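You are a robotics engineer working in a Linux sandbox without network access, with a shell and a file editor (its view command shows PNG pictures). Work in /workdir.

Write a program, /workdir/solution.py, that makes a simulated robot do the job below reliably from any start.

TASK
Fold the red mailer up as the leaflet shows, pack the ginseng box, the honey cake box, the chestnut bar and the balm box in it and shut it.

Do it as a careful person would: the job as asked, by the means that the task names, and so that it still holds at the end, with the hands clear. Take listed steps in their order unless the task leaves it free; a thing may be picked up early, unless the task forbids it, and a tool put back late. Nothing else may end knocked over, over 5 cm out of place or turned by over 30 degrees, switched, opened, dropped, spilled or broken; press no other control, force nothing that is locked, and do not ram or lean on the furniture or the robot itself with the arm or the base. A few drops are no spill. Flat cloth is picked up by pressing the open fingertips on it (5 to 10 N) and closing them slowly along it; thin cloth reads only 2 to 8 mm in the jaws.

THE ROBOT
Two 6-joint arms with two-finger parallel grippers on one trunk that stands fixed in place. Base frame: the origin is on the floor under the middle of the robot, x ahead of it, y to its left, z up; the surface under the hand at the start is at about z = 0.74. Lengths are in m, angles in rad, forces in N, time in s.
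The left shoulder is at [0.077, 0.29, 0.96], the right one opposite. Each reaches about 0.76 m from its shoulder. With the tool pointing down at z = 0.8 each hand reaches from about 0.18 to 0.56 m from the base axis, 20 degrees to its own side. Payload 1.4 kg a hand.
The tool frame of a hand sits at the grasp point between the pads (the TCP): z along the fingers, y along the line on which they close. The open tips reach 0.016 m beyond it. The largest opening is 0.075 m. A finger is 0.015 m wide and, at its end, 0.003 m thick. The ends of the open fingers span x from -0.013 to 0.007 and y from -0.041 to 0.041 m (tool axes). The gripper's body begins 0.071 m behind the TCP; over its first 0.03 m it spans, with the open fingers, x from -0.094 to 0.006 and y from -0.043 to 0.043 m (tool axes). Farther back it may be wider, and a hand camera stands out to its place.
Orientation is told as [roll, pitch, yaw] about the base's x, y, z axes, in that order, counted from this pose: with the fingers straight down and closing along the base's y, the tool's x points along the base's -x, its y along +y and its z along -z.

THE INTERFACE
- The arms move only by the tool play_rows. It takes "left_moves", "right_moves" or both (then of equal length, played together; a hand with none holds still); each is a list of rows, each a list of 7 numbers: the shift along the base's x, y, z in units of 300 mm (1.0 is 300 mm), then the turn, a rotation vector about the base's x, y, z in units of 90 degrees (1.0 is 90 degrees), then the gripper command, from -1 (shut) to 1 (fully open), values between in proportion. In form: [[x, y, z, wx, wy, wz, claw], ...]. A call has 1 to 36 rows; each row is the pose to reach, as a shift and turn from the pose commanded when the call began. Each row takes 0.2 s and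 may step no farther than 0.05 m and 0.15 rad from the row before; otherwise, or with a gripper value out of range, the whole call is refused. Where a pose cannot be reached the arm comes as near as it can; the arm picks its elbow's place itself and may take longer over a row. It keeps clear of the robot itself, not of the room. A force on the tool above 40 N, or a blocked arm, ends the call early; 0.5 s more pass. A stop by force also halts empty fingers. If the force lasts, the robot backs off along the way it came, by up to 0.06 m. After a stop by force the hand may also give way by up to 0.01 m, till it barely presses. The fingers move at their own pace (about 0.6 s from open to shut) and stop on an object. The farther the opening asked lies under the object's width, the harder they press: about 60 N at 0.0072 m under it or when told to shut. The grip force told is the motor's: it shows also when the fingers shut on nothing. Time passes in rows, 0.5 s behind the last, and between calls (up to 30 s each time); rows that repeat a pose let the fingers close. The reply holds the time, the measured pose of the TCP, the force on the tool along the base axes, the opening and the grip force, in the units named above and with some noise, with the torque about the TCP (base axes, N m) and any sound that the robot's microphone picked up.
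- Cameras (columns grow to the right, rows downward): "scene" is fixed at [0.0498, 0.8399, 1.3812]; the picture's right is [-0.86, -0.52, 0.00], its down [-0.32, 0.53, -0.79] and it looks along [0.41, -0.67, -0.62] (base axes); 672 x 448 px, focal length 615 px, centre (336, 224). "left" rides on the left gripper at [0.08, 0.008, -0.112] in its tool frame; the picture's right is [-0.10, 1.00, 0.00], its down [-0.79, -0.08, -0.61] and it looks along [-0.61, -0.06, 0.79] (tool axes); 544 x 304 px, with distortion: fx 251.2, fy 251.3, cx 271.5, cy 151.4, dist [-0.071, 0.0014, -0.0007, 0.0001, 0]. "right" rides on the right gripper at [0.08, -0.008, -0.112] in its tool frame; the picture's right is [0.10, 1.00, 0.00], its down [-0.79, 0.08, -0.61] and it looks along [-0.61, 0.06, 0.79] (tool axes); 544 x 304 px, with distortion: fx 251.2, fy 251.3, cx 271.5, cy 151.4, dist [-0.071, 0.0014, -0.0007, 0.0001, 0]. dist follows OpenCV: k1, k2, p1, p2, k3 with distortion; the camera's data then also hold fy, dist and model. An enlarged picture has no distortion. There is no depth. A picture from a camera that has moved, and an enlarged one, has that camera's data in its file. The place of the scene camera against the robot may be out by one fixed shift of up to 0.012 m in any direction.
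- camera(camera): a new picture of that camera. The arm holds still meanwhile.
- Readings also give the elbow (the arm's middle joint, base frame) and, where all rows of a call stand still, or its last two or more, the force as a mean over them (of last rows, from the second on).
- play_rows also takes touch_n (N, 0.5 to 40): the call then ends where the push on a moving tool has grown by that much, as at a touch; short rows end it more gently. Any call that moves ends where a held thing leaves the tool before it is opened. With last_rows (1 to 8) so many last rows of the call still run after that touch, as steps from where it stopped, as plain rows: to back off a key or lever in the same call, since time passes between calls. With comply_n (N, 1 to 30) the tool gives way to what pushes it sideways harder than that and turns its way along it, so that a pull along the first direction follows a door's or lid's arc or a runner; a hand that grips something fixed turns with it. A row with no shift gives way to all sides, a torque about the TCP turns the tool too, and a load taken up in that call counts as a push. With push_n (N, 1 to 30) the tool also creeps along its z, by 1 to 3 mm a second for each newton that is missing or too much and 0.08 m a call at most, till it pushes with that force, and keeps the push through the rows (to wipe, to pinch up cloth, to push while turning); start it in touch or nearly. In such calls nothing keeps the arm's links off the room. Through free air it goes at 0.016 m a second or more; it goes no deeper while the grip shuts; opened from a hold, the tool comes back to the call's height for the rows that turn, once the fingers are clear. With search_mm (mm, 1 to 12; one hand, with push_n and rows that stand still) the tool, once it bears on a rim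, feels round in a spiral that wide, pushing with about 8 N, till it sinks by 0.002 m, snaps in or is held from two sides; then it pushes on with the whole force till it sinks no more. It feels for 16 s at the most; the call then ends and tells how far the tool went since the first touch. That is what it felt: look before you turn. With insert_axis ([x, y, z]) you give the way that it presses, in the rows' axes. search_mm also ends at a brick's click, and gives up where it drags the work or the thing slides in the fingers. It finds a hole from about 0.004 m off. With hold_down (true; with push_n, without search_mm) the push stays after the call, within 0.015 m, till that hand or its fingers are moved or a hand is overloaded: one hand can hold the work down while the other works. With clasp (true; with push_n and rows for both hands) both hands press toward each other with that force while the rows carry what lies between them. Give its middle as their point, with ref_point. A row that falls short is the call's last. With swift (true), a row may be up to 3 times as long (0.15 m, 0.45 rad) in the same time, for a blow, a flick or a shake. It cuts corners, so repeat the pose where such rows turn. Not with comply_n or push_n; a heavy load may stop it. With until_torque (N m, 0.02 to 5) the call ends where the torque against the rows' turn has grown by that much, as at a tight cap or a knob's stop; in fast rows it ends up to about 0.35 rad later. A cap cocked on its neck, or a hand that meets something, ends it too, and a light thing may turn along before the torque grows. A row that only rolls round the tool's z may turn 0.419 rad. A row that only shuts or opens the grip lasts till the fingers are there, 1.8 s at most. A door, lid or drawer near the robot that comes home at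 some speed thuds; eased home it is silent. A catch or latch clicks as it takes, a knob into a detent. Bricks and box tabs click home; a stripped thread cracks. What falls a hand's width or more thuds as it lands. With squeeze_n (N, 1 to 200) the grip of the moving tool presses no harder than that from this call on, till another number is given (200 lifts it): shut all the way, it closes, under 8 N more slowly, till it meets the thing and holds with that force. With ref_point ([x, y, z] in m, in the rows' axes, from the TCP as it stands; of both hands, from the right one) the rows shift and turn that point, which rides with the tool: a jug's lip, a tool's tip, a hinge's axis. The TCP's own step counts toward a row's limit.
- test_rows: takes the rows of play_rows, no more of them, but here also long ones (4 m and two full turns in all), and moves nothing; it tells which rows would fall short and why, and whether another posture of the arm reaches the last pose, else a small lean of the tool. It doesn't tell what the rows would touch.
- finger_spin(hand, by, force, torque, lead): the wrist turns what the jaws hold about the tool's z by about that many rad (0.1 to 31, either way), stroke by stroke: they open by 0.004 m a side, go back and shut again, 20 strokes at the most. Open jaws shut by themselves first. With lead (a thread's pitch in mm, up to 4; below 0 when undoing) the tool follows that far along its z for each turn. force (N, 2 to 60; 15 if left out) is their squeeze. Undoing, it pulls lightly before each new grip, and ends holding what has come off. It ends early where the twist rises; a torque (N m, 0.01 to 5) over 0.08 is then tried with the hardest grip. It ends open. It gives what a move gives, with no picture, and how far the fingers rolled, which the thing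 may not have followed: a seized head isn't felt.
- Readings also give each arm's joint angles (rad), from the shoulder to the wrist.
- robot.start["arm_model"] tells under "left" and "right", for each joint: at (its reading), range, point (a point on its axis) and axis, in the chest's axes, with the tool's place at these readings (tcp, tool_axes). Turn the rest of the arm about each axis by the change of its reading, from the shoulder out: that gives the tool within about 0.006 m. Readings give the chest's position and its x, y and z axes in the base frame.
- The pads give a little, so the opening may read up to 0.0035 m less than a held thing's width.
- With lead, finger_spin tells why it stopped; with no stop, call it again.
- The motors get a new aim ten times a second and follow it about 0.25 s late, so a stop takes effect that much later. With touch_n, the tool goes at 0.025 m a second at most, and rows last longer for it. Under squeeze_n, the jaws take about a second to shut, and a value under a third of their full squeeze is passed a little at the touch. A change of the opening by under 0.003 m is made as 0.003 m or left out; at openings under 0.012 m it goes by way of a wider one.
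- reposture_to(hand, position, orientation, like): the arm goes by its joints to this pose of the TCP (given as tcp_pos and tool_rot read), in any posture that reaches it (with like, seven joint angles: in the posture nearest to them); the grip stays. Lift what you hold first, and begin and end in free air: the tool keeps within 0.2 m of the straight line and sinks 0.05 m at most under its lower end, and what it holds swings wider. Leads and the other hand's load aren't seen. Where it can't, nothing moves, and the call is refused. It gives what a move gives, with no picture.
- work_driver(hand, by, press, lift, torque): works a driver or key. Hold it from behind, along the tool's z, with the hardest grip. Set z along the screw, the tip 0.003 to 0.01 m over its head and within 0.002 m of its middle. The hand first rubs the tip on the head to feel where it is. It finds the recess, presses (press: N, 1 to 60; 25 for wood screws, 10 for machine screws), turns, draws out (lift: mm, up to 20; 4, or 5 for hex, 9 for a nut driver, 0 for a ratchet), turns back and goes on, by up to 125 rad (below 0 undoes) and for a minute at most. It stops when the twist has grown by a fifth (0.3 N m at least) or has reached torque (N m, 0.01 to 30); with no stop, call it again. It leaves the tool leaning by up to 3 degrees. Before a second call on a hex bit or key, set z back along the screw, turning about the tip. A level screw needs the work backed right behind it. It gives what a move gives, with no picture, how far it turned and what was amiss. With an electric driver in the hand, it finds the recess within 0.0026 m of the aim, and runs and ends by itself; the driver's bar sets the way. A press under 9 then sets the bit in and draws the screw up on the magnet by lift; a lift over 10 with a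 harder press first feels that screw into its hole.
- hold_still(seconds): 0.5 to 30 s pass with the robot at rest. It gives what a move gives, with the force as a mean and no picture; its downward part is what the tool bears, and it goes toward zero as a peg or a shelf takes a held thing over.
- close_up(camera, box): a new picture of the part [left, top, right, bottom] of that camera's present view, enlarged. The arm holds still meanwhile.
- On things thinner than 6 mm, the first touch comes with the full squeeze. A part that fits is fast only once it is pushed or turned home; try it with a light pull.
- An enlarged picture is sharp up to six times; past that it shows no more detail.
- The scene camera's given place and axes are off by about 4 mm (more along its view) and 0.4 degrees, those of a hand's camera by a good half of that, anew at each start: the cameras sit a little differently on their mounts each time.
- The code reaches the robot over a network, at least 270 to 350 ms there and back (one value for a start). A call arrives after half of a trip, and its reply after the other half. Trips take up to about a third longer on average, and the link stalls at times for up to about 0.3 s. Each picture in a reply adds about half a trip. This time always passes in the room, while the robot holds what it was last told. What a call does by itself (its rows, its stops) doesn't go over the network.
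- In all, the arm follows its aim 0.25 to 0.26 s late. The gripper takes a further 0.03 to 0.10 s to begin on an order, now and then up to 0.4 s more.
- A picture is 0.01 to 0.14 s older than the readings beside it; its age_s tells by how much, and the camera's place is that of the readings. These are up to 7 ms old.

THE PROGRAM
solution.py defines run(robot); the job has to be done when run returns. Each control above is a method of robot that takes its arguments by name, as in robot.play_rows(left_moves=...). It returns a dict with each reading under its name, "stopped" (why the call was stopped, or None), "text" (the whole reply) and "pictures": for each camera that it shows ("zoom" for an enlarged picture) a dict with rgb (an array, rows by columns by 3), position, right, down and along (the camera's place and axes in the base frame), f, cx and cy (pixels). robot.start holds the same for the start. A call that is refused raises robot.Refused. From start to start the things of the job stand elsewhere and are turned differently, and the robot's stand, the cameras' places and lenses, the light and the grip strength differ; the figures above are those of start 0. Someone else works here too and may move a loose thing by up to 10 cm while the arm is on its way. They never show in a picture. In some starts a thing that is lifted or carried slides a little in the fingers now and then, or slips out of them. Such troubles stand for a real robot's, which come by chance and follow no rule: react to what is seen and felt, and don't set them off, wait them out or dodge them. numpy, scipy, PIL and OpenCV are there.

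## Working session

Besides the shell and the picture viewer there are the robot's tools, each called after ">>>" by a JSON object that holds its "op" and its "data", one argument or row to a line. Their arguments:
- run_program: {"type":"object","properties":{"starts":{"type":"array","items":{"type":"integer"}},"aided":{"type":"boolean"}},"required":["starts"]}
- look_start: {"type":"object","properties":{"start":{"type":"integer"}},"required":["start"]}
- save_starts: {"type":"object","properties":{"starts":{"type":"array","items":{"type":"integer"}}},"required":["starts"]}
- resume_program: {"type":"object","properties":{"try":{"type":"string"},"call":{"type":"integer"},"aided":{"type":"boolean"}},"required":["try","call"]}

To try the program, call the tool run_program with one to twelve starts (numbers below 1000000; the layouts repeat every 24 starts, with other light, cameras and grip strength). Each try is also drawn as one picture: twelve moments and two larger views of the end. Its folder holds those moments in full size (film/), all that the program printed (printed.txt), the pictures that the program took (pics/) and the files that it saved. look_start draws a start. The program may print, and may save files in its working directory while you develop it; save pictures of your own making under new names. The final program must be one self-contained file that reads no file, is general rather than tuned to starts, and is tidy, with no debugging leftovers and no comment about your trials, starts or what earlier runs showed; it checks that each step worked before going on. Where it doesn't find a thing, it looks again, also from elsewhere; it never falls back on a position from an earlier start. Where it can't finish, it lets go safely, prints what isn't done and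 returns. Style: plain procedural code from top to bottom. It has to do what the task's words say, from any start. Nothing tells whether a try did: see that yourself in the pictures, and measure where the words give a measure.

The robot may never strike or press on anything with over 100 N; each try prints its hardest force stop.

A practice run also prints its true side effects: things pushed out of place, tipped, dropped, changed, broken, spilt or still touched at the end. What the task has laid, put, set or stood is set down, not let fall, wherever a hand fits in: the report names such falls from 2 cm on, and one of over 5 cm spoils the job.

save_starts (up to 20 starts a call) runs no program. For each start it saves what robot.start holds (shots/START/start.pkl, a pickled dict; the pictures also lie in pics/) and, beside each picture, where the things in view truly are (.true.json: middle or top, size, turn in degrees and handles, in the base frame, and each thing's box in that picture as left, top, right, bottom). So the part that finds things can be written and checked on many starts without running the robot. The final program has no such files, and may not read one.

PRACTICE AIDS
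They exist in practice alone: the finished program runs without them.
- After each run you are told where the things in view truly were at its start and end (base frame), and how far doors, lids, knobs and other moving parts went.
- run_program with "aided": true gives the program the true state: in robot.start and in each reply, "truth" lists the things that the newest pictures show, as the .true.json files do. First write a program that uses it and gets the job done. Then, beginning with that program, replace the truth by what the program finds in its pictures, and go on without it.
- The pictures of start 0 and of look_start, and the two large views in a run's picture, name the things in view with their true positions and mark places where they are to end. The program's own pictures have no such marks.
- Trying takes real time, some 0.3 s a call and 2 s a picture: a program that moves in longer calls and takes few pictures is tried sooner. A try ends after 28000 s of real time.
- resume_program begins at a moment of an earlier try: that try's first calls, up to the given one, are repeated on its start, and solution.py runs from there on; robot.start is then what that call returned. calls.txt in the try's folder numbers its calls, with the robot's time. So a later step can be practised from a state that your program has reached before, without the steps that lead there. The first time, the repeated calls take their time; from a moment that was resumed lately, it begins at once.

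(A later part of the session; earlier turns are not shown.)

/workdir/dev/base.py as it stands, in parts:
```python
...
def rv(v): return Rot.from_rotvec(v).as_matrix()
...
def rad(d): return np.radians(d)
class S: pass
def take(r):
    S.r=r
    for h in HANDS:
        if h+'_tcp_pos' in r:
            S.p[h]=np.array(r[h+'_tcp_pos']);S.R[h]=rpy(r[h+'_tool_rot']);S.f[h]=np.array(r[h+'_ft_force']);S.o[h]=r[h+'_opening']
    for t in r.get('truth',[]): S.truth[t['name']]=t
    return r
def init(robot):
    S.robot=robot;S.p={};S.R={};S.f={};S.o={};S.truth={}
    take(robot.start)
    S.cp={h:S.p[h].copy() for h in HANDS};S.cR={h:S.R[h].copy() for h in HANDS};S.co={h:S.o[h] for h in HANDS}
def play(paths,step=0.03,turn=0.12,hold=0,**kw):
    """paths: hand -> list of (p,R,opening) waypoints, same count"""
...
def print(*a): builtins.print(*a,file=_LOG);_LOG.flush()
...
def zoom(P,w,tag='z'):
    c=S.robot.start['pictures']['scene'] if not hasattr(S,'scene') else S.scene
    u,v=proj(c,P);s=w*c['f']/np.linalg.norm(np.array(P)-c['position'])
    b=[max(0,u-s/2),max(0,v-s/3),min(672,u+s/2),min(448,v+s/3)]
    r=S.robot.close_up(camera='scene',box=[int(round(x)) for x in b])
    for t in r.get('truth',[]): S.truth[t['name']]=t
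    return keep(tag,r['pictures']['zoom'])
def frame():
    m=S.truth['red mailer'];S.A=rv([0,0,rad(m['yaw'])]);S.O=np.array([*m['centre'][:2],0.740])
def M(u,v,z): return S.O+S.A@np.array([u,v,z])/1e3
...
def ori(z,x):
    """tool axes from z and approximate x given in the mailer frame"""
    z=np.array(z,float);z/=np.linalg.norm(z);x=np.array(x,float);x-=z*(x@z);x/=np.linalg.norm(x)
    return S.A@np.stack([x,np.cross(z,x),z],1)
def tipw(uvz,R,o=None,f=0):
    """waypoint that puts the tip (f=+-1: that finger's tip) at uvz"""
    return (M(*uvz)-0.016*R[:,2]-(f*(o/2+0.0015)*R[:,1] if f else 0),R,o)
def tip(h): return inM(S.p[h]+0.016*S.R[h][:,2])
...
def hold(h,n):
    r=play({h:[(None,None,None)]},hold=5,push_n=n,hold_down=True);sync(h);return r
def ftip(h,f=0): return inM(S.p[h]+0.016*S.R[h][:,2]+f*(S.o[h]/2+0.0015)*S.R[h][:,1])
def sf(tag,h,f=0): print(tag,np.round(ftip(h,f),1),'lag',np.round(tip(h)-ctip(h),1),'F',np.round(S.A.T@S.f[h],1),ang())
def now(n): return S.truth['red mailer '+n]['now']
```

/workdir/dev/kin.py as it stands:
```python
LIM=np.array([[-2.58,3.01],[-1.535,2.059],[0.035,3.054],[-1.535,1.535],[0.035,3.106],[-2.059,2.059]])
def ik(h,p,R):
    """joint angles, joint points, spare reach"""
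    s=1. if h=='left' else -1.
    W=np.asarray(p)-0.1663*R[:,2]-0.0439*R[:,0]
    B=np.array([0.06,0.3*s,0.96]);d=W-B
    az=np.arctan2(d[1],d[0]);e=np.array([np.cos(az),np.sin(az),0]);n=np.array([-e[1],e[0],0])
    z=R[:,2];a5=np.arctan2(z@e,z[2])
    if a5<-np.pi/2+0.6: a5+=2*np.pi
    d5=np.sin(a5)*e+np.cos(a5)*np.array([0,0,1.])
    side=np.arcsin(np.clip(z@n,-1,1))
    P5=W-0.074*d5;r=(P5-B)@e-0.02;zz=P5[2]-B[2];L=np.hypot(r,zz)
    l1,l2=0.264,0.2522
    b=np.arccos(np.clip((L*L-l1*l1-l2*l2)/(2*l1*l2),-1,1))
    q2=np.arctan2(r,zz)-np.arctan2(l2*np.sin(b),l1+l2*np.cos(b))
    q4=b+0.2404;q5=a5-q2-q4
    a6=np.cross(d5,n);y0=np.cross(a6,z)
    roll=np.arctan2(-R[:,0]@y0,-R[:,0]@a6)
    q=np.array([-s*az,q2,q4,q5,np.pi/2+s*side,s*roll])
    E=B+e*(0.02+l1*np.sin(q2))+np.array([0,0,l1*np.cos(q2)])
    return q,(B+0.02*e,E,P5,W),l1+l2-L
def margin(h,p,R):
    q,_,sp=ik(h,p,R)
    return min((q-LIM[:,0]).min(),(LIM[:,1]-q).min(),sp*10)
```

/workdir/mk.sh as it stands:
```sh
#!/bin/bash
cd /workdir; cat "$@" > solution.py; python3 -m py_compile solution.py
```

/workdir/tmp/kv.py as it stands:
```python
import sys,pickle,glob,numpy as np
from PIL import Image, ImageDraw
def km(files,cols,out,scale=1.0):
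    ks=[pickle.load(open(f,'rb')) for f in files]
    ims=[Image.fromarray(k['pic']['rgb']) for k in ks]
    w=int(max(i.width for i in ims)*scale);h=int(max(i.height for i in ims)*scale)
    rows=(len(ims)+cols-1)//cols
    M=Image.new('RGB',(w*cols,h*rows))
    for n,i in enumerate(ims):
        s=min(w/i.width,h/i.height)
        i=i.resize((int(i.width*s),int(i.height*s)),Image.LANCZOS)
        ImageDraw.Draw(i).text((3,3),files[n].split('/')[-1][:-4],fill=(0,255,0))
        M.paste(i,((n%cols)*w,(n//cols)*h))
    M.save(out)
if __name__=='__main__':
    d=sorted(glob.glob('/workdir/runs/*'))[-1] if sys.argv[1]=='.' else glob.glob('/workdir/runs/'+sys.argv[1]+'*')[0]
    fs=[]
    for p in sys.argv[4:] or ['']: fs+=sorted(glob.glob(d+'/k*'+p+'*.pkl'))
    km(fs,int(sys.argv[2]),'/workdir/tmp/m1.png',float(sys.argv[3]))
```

```bash
cd /workdir; for d in $(ls -d runs/* | tail -3); do echo $d; grep -v 'STOPPED stopped' $d/log.txt | cut -c1-160; done; python3 tmp/kv.py . 3 0.7
```

```text
runs/012_start13
touch [ -43.4 -137.2   -1.3] lag [0. 0. 0.] F [ 0.2 -0.1  1.3]  | M [0. 0. 1.] -96.0 tilt 0
edge [ -47.2 -125.1   -1.1] lag [-2.2 -8.6 -0.4] F [-2.2 -3.6  1.3]  | M [0. 0. 1.] -96.0 tilt 0
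arc [ -43.8 -102.8   34.7] lag [ 1.2 -0.9  0. ] F [ 0.2 -0.3  0. ]  | M [-1. -0.  1.] -96.0 tilt 0
arc90 [-44.2 -65.2  48.3] lag [0.8 1.3 1. ] F [ 1.   0.9 -0.3]  | M [-1. -0.  1.] -96.0 tilt 0
arc150 [-45.2 -24.8  24.4] lag [-0.2  0.1  1.1] F [-1.  -1.9  0. ]  | M [-1. -0.  1.] -96.0 tilt 0
back [-44.8 -99.5  37.8] lag [ 0.2 -0.8  0.2] F [-0.3  1.1 -0.7]  | M [-1. -0.  1.] -96.0 tilt 0
arc170 [-45.2 -20.1   7.7] lag [-0.2 -0.9  0. ] F [-0.7 -1.2 -0.8]  | M [-1. -0.  1.] -96.0 tilt 0
back [-43.8 -98.7  38.3] lag [ 1.2 -0.   0.7] F [0.2 0.4 0.2]  | M [-1. -0.  1.] -96.0 tilt 0
arc195 [-44.8 -19.6  -2.6] lag [ 0.2  0.5 10.4] F [ 1.9 -5.4 16.7]  | M [-1. -0.  1.] -96.0 tilt 0
back [ -44.2 -100.3   35.9] lag [ 0.8 -1.7 -1.7] F [ 0.6 -0.4 -0.8]  | M [-1. -0.  1.] -96.0 tilt 0
arc195 [-45.6 -19.1  -2.5] lag [-0.6  1.  10.5] F [ 1.7 -5.6 17.3]  | M [-1. -0.  1.] -96.0 tilt 0
held [-45.9 -19.   -2.5] lag [-0.9  1.1 10.5] F [ 0.8 -6.5 19.4]  | M [-1. -0.  1.] -96.0 tilt 0
back [-45.5 -99.1  37.8] lag [-0.5 -0.4  0.2] F [ 1.2  1.1 -0.4]  | M [-1. -0.  1.] -96.0 tilt 0
91.45698952674866
runs/012_start14
touch [ -44.7 -139.     5.5] lag [0. 0. 0.] F [ 0.6 -0.5  1.5]  | M [-0. -1.  1.] -87.0 tilt 0
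edge [ -51.7 -123.7    6. ] lag [-6.7 -7.2 -0.3] F [-0.8 -2.3  0.4]  | M [-5.  5.  1.] -90.0 tilt 0
arc [ -46.8 -101.8   40.7] lag [-1.8  0.1 -0.9] F [-0.7  0.1 -0.3]  | M [-5.  6.  1.] -91.0 tilt 0
arc90 [-47.  -65.9  55.2] lag [-2.   0.6  0.9] F [-0.6 -0.5  0.1]  | M [-5.  6.  1.] -91.0 tilt 0
arc150 [-47.8 -25.2  31.4] lag [-2.8 -0.3  1.1] F [ 0.2 -0.2  0.5]  | M [-5.  6.  1.] -91.0 tilt 0
back [ -47.7 -100.3   44.2] lag [-2.7 -1.7 -0.3] F [ 1.5 -0.1  0. ]  | M [-5.  6.  1.] -91.0 tilt 0
arc170 [-48.3 -17.2  16.9] lag [-3.3  2.1  2.3] F [-0.  -0.8  0.1]  | M [-5.  6.  1.] -91.0 tilt 0
back [-47.1 -99.4  43.8] lag [-2.1 -0.7 -0.7] F [0.2 0.4 0. ]  | M [-5.  6.  1.] -91.0 tilt 0
arc195 [-47.9 -18.    4.7] lag [-2.9  2.1 10.9] F [ 1.5 -3.8 22.1]  | M [-5.  5.  1.] -91.0 tilt 0
back [-46.9 -98.6  43.9] lag [-1.9  0.1 -0.6] F [-0.1  1.  -0.2]  | M [-6.  5.  1.] -91.0 tilt 0
arc195 [-46.7 -18.9   4.3] lag [-1.7  1.3 10.5] F [ 3.9 -4.4 26.4]  | M [-6.  5.  1.] -91.0 tilt 0
held [-47.  -18.8   4.3] lag [-2.   1.3 10.5] F [ 2.7 -4.9 24.1]  | M [-6.  5.  1.] -91.0 tilt 0
back [-47.3 -99.1  44.9] lag [-2.3 -0.5  0.4] F [ 0.8  0.3 -0.2]  | M [-6.  5.  1.] -91.0 tilt 0
87.63534641265869
runs/012_start9
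touch [ -46.8 -138.2    3.2] lag [0. 0. 0.] F [0.8 0.1 2.4]  | M [0. 0. 1.] -101.0 tilt 0
edge [ -48.9 -129.3    2.9] lag [ -3.9 -12.8  -1. ] F [ 0.6 -4.8  3.9]  | M [-0.  1.  1.] -101.0 tilt 0
arc [ -44.7 -103.1   38. ] lag [ 0.3 -1.3 -1.3] F [ 0.5 -1.6  0.7] fw=1 | M [-1.  2.  1.] -102.0 tilt 0
arc90 [-43.8 -67.3  52.9] lag [ 1.2 -0.8  1. ] F [ 1.1 -0.3  0.9] fw=1 | M [-1.  2.  1.] -102.0 tilt 0
arc150 [-44.7 -25.3  27.3] lag [ 0.3 -0.4 -0.6] F [-1.  -0.7  0.4] fw=1 | M [-1.  2.  1.] -102.0 tilt 0
back [ -45.5 -100.    41. ] lag [-0.5 -1.4 -1.2] F [-0.9  0.  -0.2] fw=1 | M [-1.  2.  1.] -102.0 tilt 0
arc170 [-46.9 -19.8  12.7] lag [-1.9 -0.6  0.5] F [-1.4 -1.   0.8] fw=1 | M [-1.  2.  1.] -102.0 tilt 0
back [ -45.4 -100.    41.7] lag [-0.4 -1.3 -0.5] F [-0.2  0.4  0. ] fw=1 | M [-1.  2.  1.] -102.0 tilt 0
arc195 [-46.3 -21.    3. ] lag [-1.3 -0.8 11.4] F [ 1.2 -4.9 22.1] fw=1 | M [-1.  2.  1.] -102.0 tilt 0
back [-46.5 -99.2  40.1] lag [-1.5 -0.5 -2.1] F [ 0.6  0.4 -0.5] fw=1 | M [-1.  2.  1.] -102.0 tilt 0
arc195 [-46.5 -21.5   3. ] lag [-1.5 -1.3 11.5] F [ 1.9 -5.1 22.5] fw=1 | M [-2.  2.  1.] -102.0 tilt 0
held [-46.8 -21.4   3. ] lag [-1.8 -1.3 11.5] F [ 4.2 -4.7 22.5] fw=1 | M [-2.  2.  1.] -102.0 tilt 0
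back [-45.4 -99.6  39.9] lag [-0.4 -0.9 -2.3] F [ 0.6  0.5 -1.1] fw=1 | M [-2.  2.  1.] -102.0 tilt 0
91.66403293609619
```

View /workdir/tmp/m1.png

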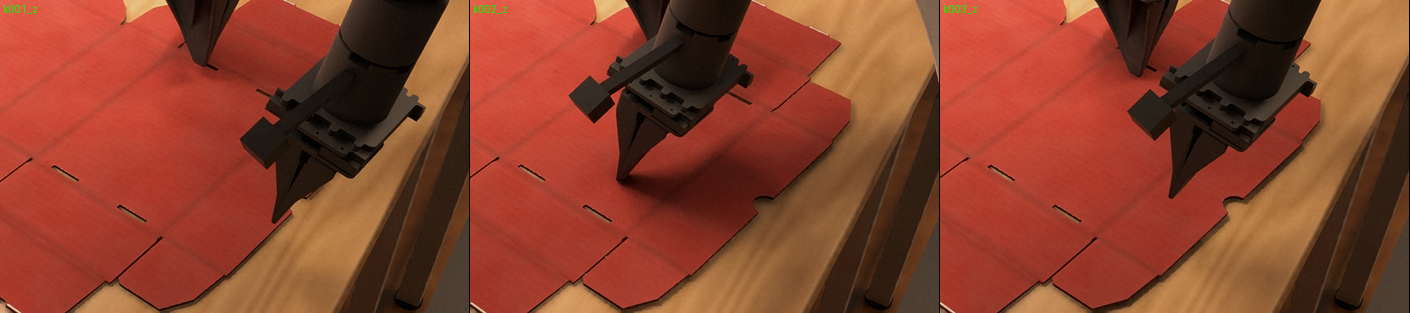

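```bash
cd /workdir
cat > dev/e4.py <<'E'
def run(robot):
    t0=time.time()
    init(robot);frame()
    tilt,dz={-87:(5,-1),-96:(0,-0.5),-101:(10,-0.5)}[int(S.truth['red mailer']['yaw'])]
    Rr=ori([-0.3,0,-1],[0,-1,0]);Rl=ori([0,np.tan(rad(tilt)),-1],[-1,0,0]);o=0.
    play({'right':[tipw((40,-10,12),Rr,0.0)],'left':[tipw((-35,-140,40),Rl,o)]},step=0.045,turn=0.14)
    zoom(M(0,-60,30),0.4)
    play({'right':[tipw((40,-10,-10),Rr,0.0)]},touch_n=4)
    r=hold('right',28)
    for rr in (42,34,26):
        frame()
        play({'left':[tipw((-35,-142,25),Rl,o),tipw((-35,-138,9),Rl,o)]})
        play({'left':[tipw((-35,-138,-10),Rl,o)]},touch_n=2,step=0.003);sf('touch','left')
        z0=tip('left')[2]+dz
        def P(a,r,d=0): return tipw((-35,-66.5+d-r*np.cos(rad(a)),z0+r*np.sin(rad(a))),Rl,o)
        d=63-rr
        play({'left':[P(0,63,d)]},step=0.006);sf('edge','left')
        play({'left':[P(10,63,d)]},step=0.003);sf('arc','left')
        play({'left':[P(25,63,d),P(45,60,d*0.7)]},step=0.006);sf('arc','left')
        if now('front wall')>20: break
    else: return
    play({'left':[P(60,52,5)]},step=0.012);sf('arc60','left')
    play({'right':[tipw((45,-10,20),Rr,0.0),tipw((95,20,20),Rr,0.0),tipw((95,20,-3),Rr,0.0)]});hold('right',25);sf('rehold','left')
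    for top,w in ((150,0),(170,0),(195,0),(195,5)):
        play({'left':[P(a,48) for a in list(range(75,top,15))+[top]]},step=0.015);sf(f'arc{top}','left')
        if w: take(robot.hold_still(seconds=w));sf('held','left')
        if top==195 and not w: zoom(M(0,-60,30),0.4)
        play({'left':[P(a,50) for a in list(range(top-15,60,-15))+[50]]},step=0.02);sf(f'back','left')
    zoom(M(0,-60,30),0.4)
    print(time.time()-t0)
E
./mk.sh dev/base.py dev/kin.py dev/e4.py
```

```text
(no output)
```

>>> {"op": "run_program", "data": {
  "starts": [14,13,9],
  "aided": true
}}

```text
start 14: the program ran to its end; ended at 34 s after 19 calls; force stops 0; side effects: new year box is still touched; picture: runs/013_start14/film.png
truly, at the start (base frame, m): red mailer middle [0.371, -0.005, 0.741], turned -87.0 degrees; ginseng box middle [0.35, 0.323, 0.749], turned 115.0 degrees; red mailer inside top [0.374, -0.004, 0.743], turned -87.0 degrees; honey cake box middle [0.474, 0.348, 0.749], turned -3.0 degrees; chestnut bar middle [0.419, -0.356, 0.748], turned -17.0 degrees; balm box middle [0.591, -0.282, 0.749], turned -93.0 degrees; red mailer right front ear middle [0.281, -0.144, 0.741], turned to -0.0 degrees (shut 90.0, open 0.0); red mailer left front ear middle [0.267, 0.125, 0.741], turned to -0.0 degrees (shut 90.0, open 0.0); red mailer left outer wall middle [0.363, 0.135, 0.741], turned to 0.0 degrees (shut 90.0, open 0.0); red mailer right outer wall middle [0.378, -0.144, 0.741], turned to 0.0 degrees (shut 90.0, open 0.0); red mailer left wall top middle [0.361, 0.17, 0.741], turned to 0.0 degrees (shut 90.0, open 0.0); red mailer right wall top middle [0.38, -0.179, 0.741], turned to 0.0 degrees (shut 90.0, open 0.0); red mailer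 left inner wall middle [0.359, 0.204, 0.741], turned to 0.0 degrees (shut 90.0, open 0.0); red mailer right inner wall middle [0.382, -0.214, 0.741], turned to 0.0 degrees (shut 90.0, open 0.0); red mailer front wall middle [0.273, -0.01, 0.741], turned to 0.0 degrees (shut 90.0, open 0.0); red mailer left back ear middle [0.46, 0.135, 0.741], turned to 0.0 degrees (shut 90.0, open 0.0)
truly, at the end (base frame, m): red mailer middle [0.382, 0.002, 0.741], turned -93.0 degrees; ginseng box middle [0.35, 0.323, 0.749], turned 115.0 degrees; red mailer inside top [0.386, 0.002, 0.743], turned -93.0 degrees; honey cake box middle [0.474, 0.348, 0.749], turned -3.0 degrees; chestnut bar middle [0.419, -0.356, 0.748], turned -17.0 degrees; balm box middle [0.591, -0.282, 0.749], turned -93.0 degrees; red mailer front wall middle [0.284, 0.007, 0.742], turned to 0.4 degrees (shut 90.0, open 0.0); red mailer right outer wall middle [0.374, -0.138, 0.741], turned to 0.0 degrees (shut 90.0, open 0.0); red mailer left front ear middle [0.293, 0.142, 0.742], turned to 0.0 degrees (shut 90.0, open 0.0); red mailer right wall top middle [0.372, -0.173, 0.742], turned to -0.0 degrees (shut 90.0, open 0.0); red mailer right front ear middle [0.278, -0.127, 0.742], turned to 0.0 degrees (shut 90.0, open 0.0); red mailer back wall middle [0.48, -0.004, 0.741], turned to 0.0 degrees (shut 90.0, open 0.0); red mailer right back ear middle [0.471, -0.138, 0.742], turned to 0.0 degrees (shut 90.0, open 0.0); red mailer right inner wall middle [0.37, -0.207, 0.742], turned to -0.0 degrees (shut 90.0, open 0.0); red mailer left outer wall middle [0.39, 0.142, 0.742], turned to 0.3 degrees (shut 90.0, open 0.0); red mailer left wall top middle [0.392, 0.176, 0.742], turned to -0.0 degrees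 (shut 90.0, open 0.0)
truly, parts that move: red mailer right front ear turns from 90 (shut) to 0 (open) degrees: -0 at the start, -0 to -0 on the way, 0 at the end; red mailer left front ear turns from 90 (shut) to 0 (open) degrees: -0 at the start, -0 to -0 on the way, 0 at the end; red mailer left outer wall turns from 90 (shut) to 0 (open) degrees: 0 at the start, 0 to 0.3 on the way, 0.3 at the end; red mailer right outer wall turns from 90 (shut) to 0 (open) degrees: 0 at the start, 0 to 0 on the way, 0 at the end; red mailer left wall top turns from 90 (shut) to 0 (open) degrees: 0 at the start, 0 to 0 on the way, -0 at the end; red mailer right wall top turns from 90 (shut) to 0 (open) degrees: 0 at the start, 0 to 0 on the way, -0 at the end; red mailer left inner wall turns from 90 (shut) to 0 (open) degrees: 0 at the start, 0 to 0 on the way, 0 at the end; red mailer right inner wall turns from 90 (shut) to 0 (open) degrees: 0 at the start, 0 to 0 on the way, -0 at the end

start 13: the program ran to its end; ended at 36 s after 19 calls; force stops 1, the hardest at 40 N; side effects: new year box is still touched; picture: runs/013_start13/film.png
truly, at the start (base frame, m): red mailer middle [0.409, -0.024, 0.741], turned -96.0 degrees; ginseng box middle [0.357, 0.38, 0.749], turned 17.0 degrees; red mailer inside top [0.412, -0.024, 0.743], turned -96.0 degrees; honey cake box middle [0.482, 0.359, 0.749], turned -44.0 degrees; chestnut bar middle [0.397, -0.418, 0.748], turned -82.0 degrees; balm box middle [0.484, -0.366, 0.749], turned -136.0 degrees; red mailer left front ear middle [0.326, 0.12, 0.741], turned to -0.0 degrees (shut 90.0, open 0.0); red mailer left outer wall middle [0.423, 0.115, 0.741], turned to 0.0 degrees (shut 90.0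, open 0.0); red mailer front wall middle [0.311, -0.014, 0.741], turned to 0.0 degrees (shut 90.0, open 0.0); red mailer left wall top middle [0.426, 0.15, 0.741], turned to 0.0 degrees (shut 90.0, open 0.0); red mailer right front ear middle [0.299, -0.148, 0.741], turned to -0.0 degrees (shut 90.0, open 0.0); red mailer left inner wall middle [0.43, 0.184, 0.741], turned to 0.0 degrees (shut 90.0, open 0.0); red mailer right outer wall middle [0.394, -0.163, 0.741], turned to 0.0 degrees (shut 90.0, open 0.0); red mailer right wall top middle [0.391, -0.198, 0.741], turned to 0.0 degrees (shut 90.0, open 0.0); red mailer right inner wall middle [0.387, -0.232, 0.741], turned to 0.0 degrees (shut 90.0, open 0.0); red mailer left back ear middle [0.518, 0.1, 0.741], turned to 0.0 degrees (shut 90.0, open 0.0)
truly, at the end (base frame, m): red mailer middle [0.419, -0.02, 0.741], turned -100.0 degrees; ginseng box middle [0.357, 0.38, 0.749], turned 17.0 degrees; red mailer inside top [0.423, -0.021, 0.743], turned -100.0 degrees; honey cake box middle [0.482, 0.359, 0.749], turned -44.0 degrees; chestnut bar middle [0.397, -0.418, 0.748], turned -82.0 degrees; balm box middle [0.484, -0.366, 0.749], turned -136.0 degrees; red mailer front wall middle [0.322, -0.004, 0.742], turned to 1.0 degrees (shut 90.0, open 0.0); red mailer right outer wall middle [0.396, -0.158, 0.742], turned to 0.0 degrees (shut 90.0, open 0.0); red mailer back wall middle [0.516, -0.036, 0.741], turned to -0.0 degrees (shut 90.0, open 0.0); red mailer right front ear middle [0.301, -0.137, 0.742], turned to 0.0 degrees (shut 90.0, open 0.0); red mailer left front ear middle [0.346, 0.129, 0.742], turned to 0.0 degrees (shut 90.0, open 0.0); red mailer right wall top middle [0.39, -0.192, 0.742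], turned to -0.0 degrees (shut 90.0, open 0.0); red mailer right back ear middle [0.492, -0.169, 0.742], turned to 0.0 degrees (shut 90.0, open 0.0); red mailer left outer wall middle [0.442, 0.118, 0.742], turned to 0.0 degrees (shut 90.0, open 0.0); red mailer right inner wall middle [0.384, -0.226, 0.742], turned to -0.0 degrees (shut 90.0, open 0.0); red mailer left wall top middle [0.448, 0.152, 0.742], turned to 0.0 degrees (shut 90.0, open 0.0)
truly, parts that move: red mailer left front ear turns from 90 (shut) to 0 (open) degrees: -0 at the start, -0 to -0 on the way, 0 at the end; red mailer left outer wall turns from 90 (shut) to 0 (open) degrees: 0 at the start, 0 to 0.1 on the way, 0 at the end; red mailer front wall turns from 90 (shut) to 0 (open) degrees: 0 at the start, 0 to 5.2 on the way, 1 at the end; red mailer left wall top turns from 90 (shut) to 0 (open) degrees: 0 at the start, 0 to 0 on the way, 0 at the end; red mailer right front ear turns from 90 (shut) to 0 (open) degrees: -0 at the start, -0 to -0 on the way, 0 at the end; red mailer left inner wall turns from 90 (shut) to 0 (open) degrees: 0 at the start, 0 to 0 on the way, 0 at the end; red mailer right outer wall turns from 90 (shut) to 0 (open) degrees: 0 at the start, 0 to 0.1 on the way, 0 at the end; red mailer right wall top turns from 90 (shut) to 0 (open) degrees: 0 at the start, 0 to 0 on the way, -0 at the end

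start 9: the program ran to its end; ended at 35 s after 19 calls; force stops 1, the hardest at 40 N; side effects: new year box is still touched; picture: runs/013_start9/film.png
truly, at the start (base frame, m): red mailer middle [0.415, -0.005, 0.741], turned -101.0 degrees; ginseng box middle [0.297, 0.29, 0.749], turned 129.0 degrees; red mailer inside top [0.419, -0.006, 0.743], turned -101.0 degrees; honey cake box middle [0.5, 0.316, 0.749], turned 163.0 degrees; chestnut bar middle [0.397, -0.38, 0.748], turned -159.0 degrees; balm box middle [0.519, -0.28, 0.749], turned -86.0 degrees; red mailer left front ear middle [0.345, 0.145, 0.741], turned to -0.0 degrees (shut 90.0, open 0.0); red mailer left wall top middle [0.448, 0.166, 0.741], turned to 0.0 degrees (shut 90.0, open 0.0); red mailer left outer wall middle [0.441, 0.132, 0.741], turned to 0.0 degrees (shut 90.0, open 0.0); red mailer left inner wall middle [0.454, 0.2, 0.741], turned to 0.0 degrees (shut 90.0, open 0.0); red mailer right front ear middle [0.295, -0.12, 0.741], turned to -0.0 degrees (shut 90.0, open 0.0); red mailer right wall top middle [0.382, -0.177, 0.741], turned to 0.0 degrees (shut 90.0, open 0.0); red mailer right outer wall middle [0.389, -0.143, 0.741], turned to 0.0 degrees (shut 90.0, open 0.0); red mailer right inner wall middle [0.376, -0.211, 0.741], turned to 0.0 degrees (shut 90.0, open 0.0); red mailer front wall middle [0.319, 0.013, 0.741], turned to 0.0 degrees (shut 90.0, open 0.0); red mailer left back ear middle [0.535, 0.109, 0.741], turned to 0.0 degrees (shut 90.0, open 0.0)
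truly, at the end (base frame, m): red mailer middle [0.424, 0.001, 0.741], turned -104.0 degrees; ginseng box middle [0.297, 0.29, 0.749], turned 129.0 degrees; red mailer inside top [0.428, 0.0, 0.743], turned -104.0 degrees; honey cake box middle [0.5, 0.316, 0.749], turned 163.0 degrees; chestnut bar middle [0.397, -0.38, 0.748], turned -159.0 degrees; balm box middle [0.519, -0.28, 0.749], turned -86.0 degrees; red mailer front wall middle [0.33, 0.025, 0.742], turned to 1.1 degrees (shut 90.0, open 0.0); red mailer right outer wall middle [0.389, -0.135, 0.742], turned to 0.3 degrees (shut 90.0, open 0.0); red mailer left front ear middle [0.364, 0.155, 0.742], turned to 0.0 degrees (shut 90.0, open 0.0); red mailer back wall middle [0.519, -0.024, 0.741], turned to -0.0 degrees (shut 90.0, open 0.0); red mailer right front ear middle [0.297, -0.106, 0.742], turned to 0.0 degrees (shut 90.0, open 0.0); red mailer right wall top middle [0.381, -0.169, 0.742], turned to -0.0 degrees (shut 90.0, open 0.0); red mailer left outer wall middle [0.459, 0.136, 0.742], turned to 0.0 degrees (shut 90.0, open 0.0); red mailer right back ear middle [0.484, -0.154, 0.742], turned to 0.0 degrees (shut 90.0, open 0.0); red mailer left wall top middle [0.468, 0.17, 0.742], turned to -0.0 degrees (shut 90.0, open 0.0); red mailer right inner wall middle [0.372, -0.202, 0.742], turned to -0.0 degrees (shut 90.0, open 0.0)
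truly, parts that move: red mailer left front ear turns from 90 (shut) to 0 (open) degrees: -0 at the start, -0 to -0 on the way, 0 at the end; red mailer left wall top turns from 90 (shut) to 0 (open) degrees: 0 at the start, 0 to 0 on the way, -0 at the end; red mailer left outer wall turns from 90 (shut) to 0 (open) degrees: 0 at the start, 0 to 0.1 on the way, 0 at the end; red mailer left inner wall turns from 90 (shut) to 0 (open) degrees: 0 at the start, 0 to 0 on the way, 0 at the end; red mailer right front ear turns from 90 (shut) to 0 (open) degrees: -0 at the start, -0 to -0 on the way, 0 at the end; red mailer right wall top turns from 90 (shut) to 0 (open) degrees: 0 at the start, 0 to 0 on the way, -0 at the end; red mailer right outer wall turns from 90 (shut) to 0 (open) degrees: 0 at the start, 0 to 0.4 on the way, 0.3 at the end; red mailer right inner wall turns from 90 (shut) to 0 (open) degrees: 0 at the start, 0 to 0 on the way, -0 at the end
```

```bash
cd /workdir; for d in $(ls -d runs/* | tail -3); do echo $d; grep -v 'STOPPED stopped' $d/log.txt | cut -c1-160; done; python3 tmp/kv.py . 3 0.7
```

```text
runs/013_start13
touch [ -32.9 -137.8    0.7] lag [0. 0. 0.] F [-0.2  0.1  2.2]  | M [0. 0. 1.] -96.0 tilt 0
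edge [ -35.2 -125.5    0.7] lag [ -0.2 -17.    0.5] F [ 0.9 -5.8  4.6]  | M [0. 0. 1.] -96.0 tilt 0
arc [ -36.  -124.2    7.8] lag [ -1.  -16.6  -3.3] F [ 0.3 -4.  -2.9] fw=5 | M [-1. -0.  1.] -96.0 tilt 0
arc [-35.3 -96.3  40. ] lag [-0.3 -2.  -2.6] F [-0.4 -0.7 -0.4]  | M [-1. -0.  1.] -96.0 tilt 0
touch [ -36.5 -139.8    0.6] lag [0. 0. 0.] F [ 0.1 -0.3  2. ]  | M [0. 0. 1.] -96.0 tilt 0
edge [ -36.5 -122.9    1.4] lag [ -1.5 -22.4   1.3] F [ 0.1 -8.5  3.6]  | M [-1.  2.  1.] -97.0 tilt 0
arc [ -36.9 -121.5    8.7] lag [ -1.9 -22.   -2.4] F [ 0.7 -5.4 -1.6] fw=5 | M [-2.  2.  1.] -97.0 tilt 0
STOPPED  ['left hand out of reach, approached as far as the arm can: row 4 (row 4: the arm would meet the other arm; short by 0.004 m and 0.0 rad)']
arc [-34.  -95.2  26.5] lag [0. 0. 0.] F [-0.7 -0.1 -1.7]  | M [-2.  2.  1.] -97.0 tilt 0
touch [ -34.1 -136.4    0.1] lag [0. 0. 0.] F [ 0.1 -0.9  3. ]  | M [0. 0. 1.] -97.0 tilt 0
edge [ -40.4 -129.6    2.5] lag [0. 0. 0.] F [0.3 0.8 0.7]  | M [-1.  4.  1.] -98.0 tilt 0
arc [-33.  -84.3  10.8] lag [2.  7.2 0.3] F [-1.  -0.3  0.8] fw=1 | M [-2.  8.  1.] -100.0 tilt 0
STOPPED  ['left hand out of reach, approached as far as the arm can: row 3 (row 3: the arm would meet the other arm; short by 0.005 m and 0.0 rad)']
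arc [-33.  -82.4  20.1] lag [0. 0. 0.] F [-0.6  0.6 -0.7] fw=1 | M [-2.  8.  1.] -100.0 tilt 0
runs/013_start14
touch [ -34.7 -138.7    5.3] lag [0. 0. 0.] F [0.8 1.2 3. ]  | M [0. 0. 1.] -87.0 tilt 0
edge [ -38.  -128.9    4.9] lag [ -3.  -20.4   0.6] F [ 1.1 -7.1  3.3]  | M [-1.  1.  1.] -88.0 tilt 0
arc [ -38.9 -114.8   12.8] lag [-3.9 -7.2 -2.4] F [-0.4  0.5 -0.7] fw=1 | M [-2.  2.  1.] -88.0 tilt 0
arc [-35.5 -94.4  46.4] lag [-0.5 -0.1 -0.3] F [ 1.1  0.6 -0.6] fw=1 | M [-2.  2.  1.] -88.0 tilt 0
touch [ -35.4 -137.5    5. ] lag [0. 0. 0.] F [-0.4 -0.2  1.1] fw=1 | M [0. 0. 1.] -88.0 tilt 0
edge [ -38.4 -129.7    4.2] lag [ -3.4 -29.2   0.3] F [ 2.8 -7.7  4.1]  | M [0. 1. 1.] -88.0 tilt 0
arc [ -43.8 -124.    11.7] lag [ -8.8 -24.5  -3.2] F [-0.  -6.3 -1.7] fw=6 | M [-2.  4.  1.] -90.0 tilt 0
arc [-34.7 -89.2  46.1] lag [ 0.3 -0.6 -0.3] F [-0.1  0.5  0.4]  | M [-2.  5.  1.] -90.0 tilt 0
touch [ -37.1 -137.6    4.9] lag [0. 0. 0.] F [1.  0.5 1.5]  | M [-1.  0.  1.] -90.0 tilt 0
edge [ -41.4 -125.9    3.9] lag [ -6.4 -33.4   0.1] F [-0.5 -8.   2.7]  | M [-2.  2.  1.] -92.0 tilt 0
arc [ -44.4 -121.7   12.4] lag [ -9.4 -30.2  -2.4] F [-1.7 -6.9 -2. ] fw=6 | M [-3.  5.  1.] -93.0 tilt 0
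STOPPED  ['left hand out of reach, approached as far as the arm can: row 5 (row 5: the arm would meet the other arm; short by 0.003 m and 0.0 rad)']
arc [-30.6 -85.2  35.4] lag [0. 0. 0.] F [1.  0.7 0.5]  | M [-3.  5.  1.] -93.0 tilt 0
runs/013_start9
touch [ -35.8 -138.     3.3] lag [0. 0. 0.] F [ 0.2 -0.3  1.7]  | M [0. 0. 1.] -101.0 tilt 0
edge [ -38.8 -129.9    2.1] lag [ -3.8 -21.4  -0.8] F [ 2.9 -7.6  9.7]  | M [0. 0. 1.] -101.0 tilt 0
arc [ -39.6 -128.1   10.4] lag [ -4.6 -20.6  -3.4] F [-0.9 -3.  -2. ] fw=6 | M [-2.  1.  1.] -101.0 tilt 0
arc [-33.7 -96.9  43.9] lag [ 1.3 -2.7 -1.3] F [-0.3 -0.5 -0.4]  | M [-2.  2.  1.] -101.0 tilt 0
touch [ -34.8 -137.6    3.2] lag [0. 0. 0.] F [ 0.2 -0.4  0.6]  | M [0. 0. 1.] -101.0 tilt 0
edge [ -38.8 -129.3    1.8] lag [ -3.8 -28.8  -0.9] F [ 2.5 -8.6  6.9]  | M [0. 0. 1.] -101.0 tilt 0
arc [ -42.5 -125.5    8.3] lag [ -7.5 -25.9  -5.3] F [-0.3 -5.2 -1.3] fw=4 | M [-3.  3.  1.] -103.0 tilt 0
arc [-35.7 -91.   43.5] lag [-0.7 -2.3 -1.6] F [ 0.5 -0.1 -0.7]  | M [-4.  3.  1.] -103.0 tilt 0
touch [ -36.7 -139.9    3. ] lag [0. 0. 0.] F [1.2 0.1 2.6]  | M [0. 0. 1.] -103.0 tilt 0
edge [ -38.4 -128.9    1.1] lag [ -3.4 -36.4  -1.4] F [  2.9 -11.6  14.9]  | M [0. 0. 1.] -103.0 tilt 0
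arc [ -39.1 -132.8    2. ] lag [0. 0. 0.] F [ 0.1 -0.2 -0.1]  | M [-1.  2.  1.] -104.0 tilt 0
arc [-35.1 -79.5  43.9] lag [-0.1  3.5 -1.1] F [-0.  -0.4  0. ] fw=1 | M [-2.  3.  1.] -104.0 tilt 0
```

View /workdir/tmp/m1.png

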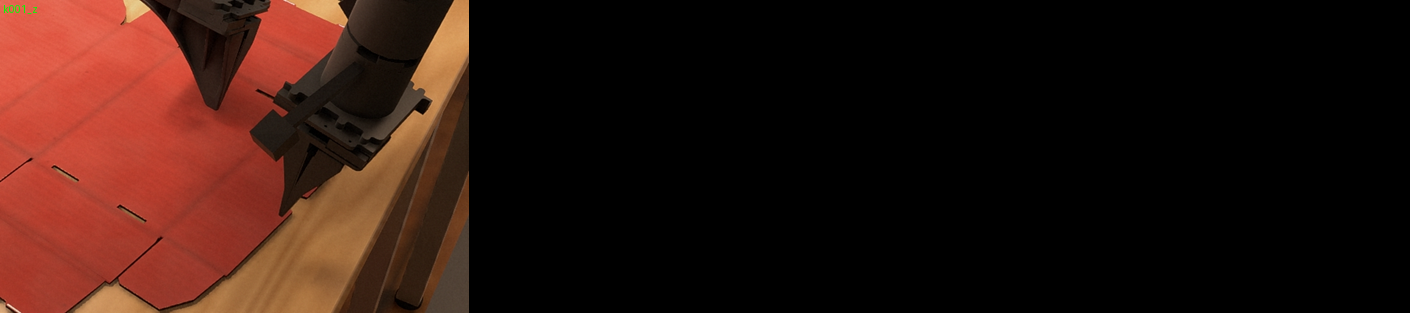

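```bash
cd /workdir
cat >> dev/base.py <<'E'
def bias(w,F):
    """waypoint w pushed with force F (mailer frame): feed-forward of the wrist's give"""
    p,R,o=w;F=S.A@np.array(F,float);W=p-0.1663*R[:,2]-0.0439*R[:,0]
    Q=rv(np.cross(p+0.016*R[:,2]-W,F)/11.)
    return (W+Q@(p-W)+F*0.0007,Q@R,o)
def tiltof(h): return np.round(np.degrees(np.arcsin((S.A.T@S.R[h][:,2])[:2])),1)
E
cat > dev/e4.py <<'E'
def lift(h,name,hinge,out,r,xdir,tilt,o,N,top=45,rise=0):
    """hinge: (u,v) on crease; out: unit direction to the free edge"""
    hinge=np.array(hinge,float);out=np.array(out,float)
    def Rr(t): return ori([*(-out*np.tan(rad(t))),-1],xdir)
    f=0 if not o else np.sign(Rr(0)[:,1]@S.A@np.array([*out,0]))
    def P(a,rr,z0,t=tilt): return tipw((*(hinge+out*rr*np.cos(rad(a))),z0+rr*np.sin(rad(a))),Rr(t),o,f)
    play({h:[P(0,r+14,25),P(0,r+9,9)]})
    play({h:[P(0,r+9,-10)]},touch_n=2,step=0.003)
    z0=ftip(h,f)[2]
    F=[*(-out*N),0]
    play({h:[bias(P(0,r+2,z0),F)]},step=0.008);sf('edge',h,f);print(tiltof(h))
    for aa in ((5,),(10,),(15,20),(30,top)):
        k=lambda a:min(1,max(0.2,(50-a)/30))
        play({h:[bias(P(a,r+2,z0,tilt+rise*a),np.array(F)*k(a)+[0,0,3*k(a)]) for a in aa]},step=0.005);sf(f'arc{aa}',h,f);print(tiltof(h))
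        if now(name)<1.5: break
    return now(name)>15,z0,Rr
def run(robot):
    init(robot);frame()
    key=(int(S.truth['red mailer']['yaw']),round(S.truth['red mailer']['centre'][0],2))
    Rr=ori([-0.3,0,-1],[0,-1,0])
    test={(-85,0.32):'side',(-90,0.38):'ear',(-96,0.41):'fw1',(-101,0.41):'fw2',(-101,0.42):'fw2'}[key]
    hp={'side':(80,0),'ear':(30,-85),'fw1':(50,-5),'fw2':(50,-5)}[test]
    play({'right':[tipw((*hp,12),Rr,0.0)],'left':[tipw((-140,-60,90),ori([0,0,-1],[0,-1,0]),0)]},step=0.045,turn=0.14)
    zoom(M(-100,-60,30),0.4)
    play({'right':[tipw((*hp,-10),Rr,0.0)]},touch_n=4)
    hold('right',25)
    if test[:2]=='fw':
        for tilt,o,N,rise in ((12,0,9,0.5),(6,0,11,1)) if test=='fw1' else ((15,0.015,9,0.5),(25,0.015,11,0.5)):
            frame();print('---',tilt,o,N)
            ok,z0,R=lift('left','front wall',(-45,-66.5),(0,-1),63,[-1,0,0],tilt,o,N,35,rise)
            play({'left':[tipw((-45,-150,35),R(10),o)]});sf('off','left')
            if ok: break
        return
    name,hinge,r={'side':('left outer wall',(-108.3,0),132),'ear':('left front ear',(-105,-88),60)}[test]
    for k in range(2):
        ok,z0,R=lift('left',name,hinge,(-1,0),r,[0,-1,0],12,0,5+2*k,45,0.5)
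        if ok: break
    else: return
    def P(a,rr,t): return tipw((hinge[0]-rr*np.cos(rad(a)),hinge[1],z0+rr*np.sin(rad(a))),R(t),0)
    if test=='side': play({'right':[tipw((*hp,30),Rr,0),tipw((150,0,30),Rr,0),tipw((150,0,-3),Rr,0)]});hold('right',20)
    play({'left':[P(40,r*0.7,50),P(45,48,50),P(90,48,50)]},step=0.012);sf('90','left')
    for top,w in ((150,0),(170,0),(195,0),(195,5)):
        play({'left':[P(a,48,50-(a-90)*0.3) for a in list(range(105,top,15))+[top]]},step=0.015);sf(f'arc{top}','left')
        if w: take(robot.hold_still(seconds=w));sf('held','left')
        if top==195 and not w: zoom(M(-100,-60,30),0.4)
        play({'left':[P(a,50,min(50,50-(a-90)*0.3)) for a in list(range(top-15,60,-15))+[45]]},step=0.02);sf(f'back','left')
    zoom(M(-100,-60,30),0.4)
E
./mk.sh dev/base.py dev/kin.py dev/e4.py
```

```text
(no output)
```

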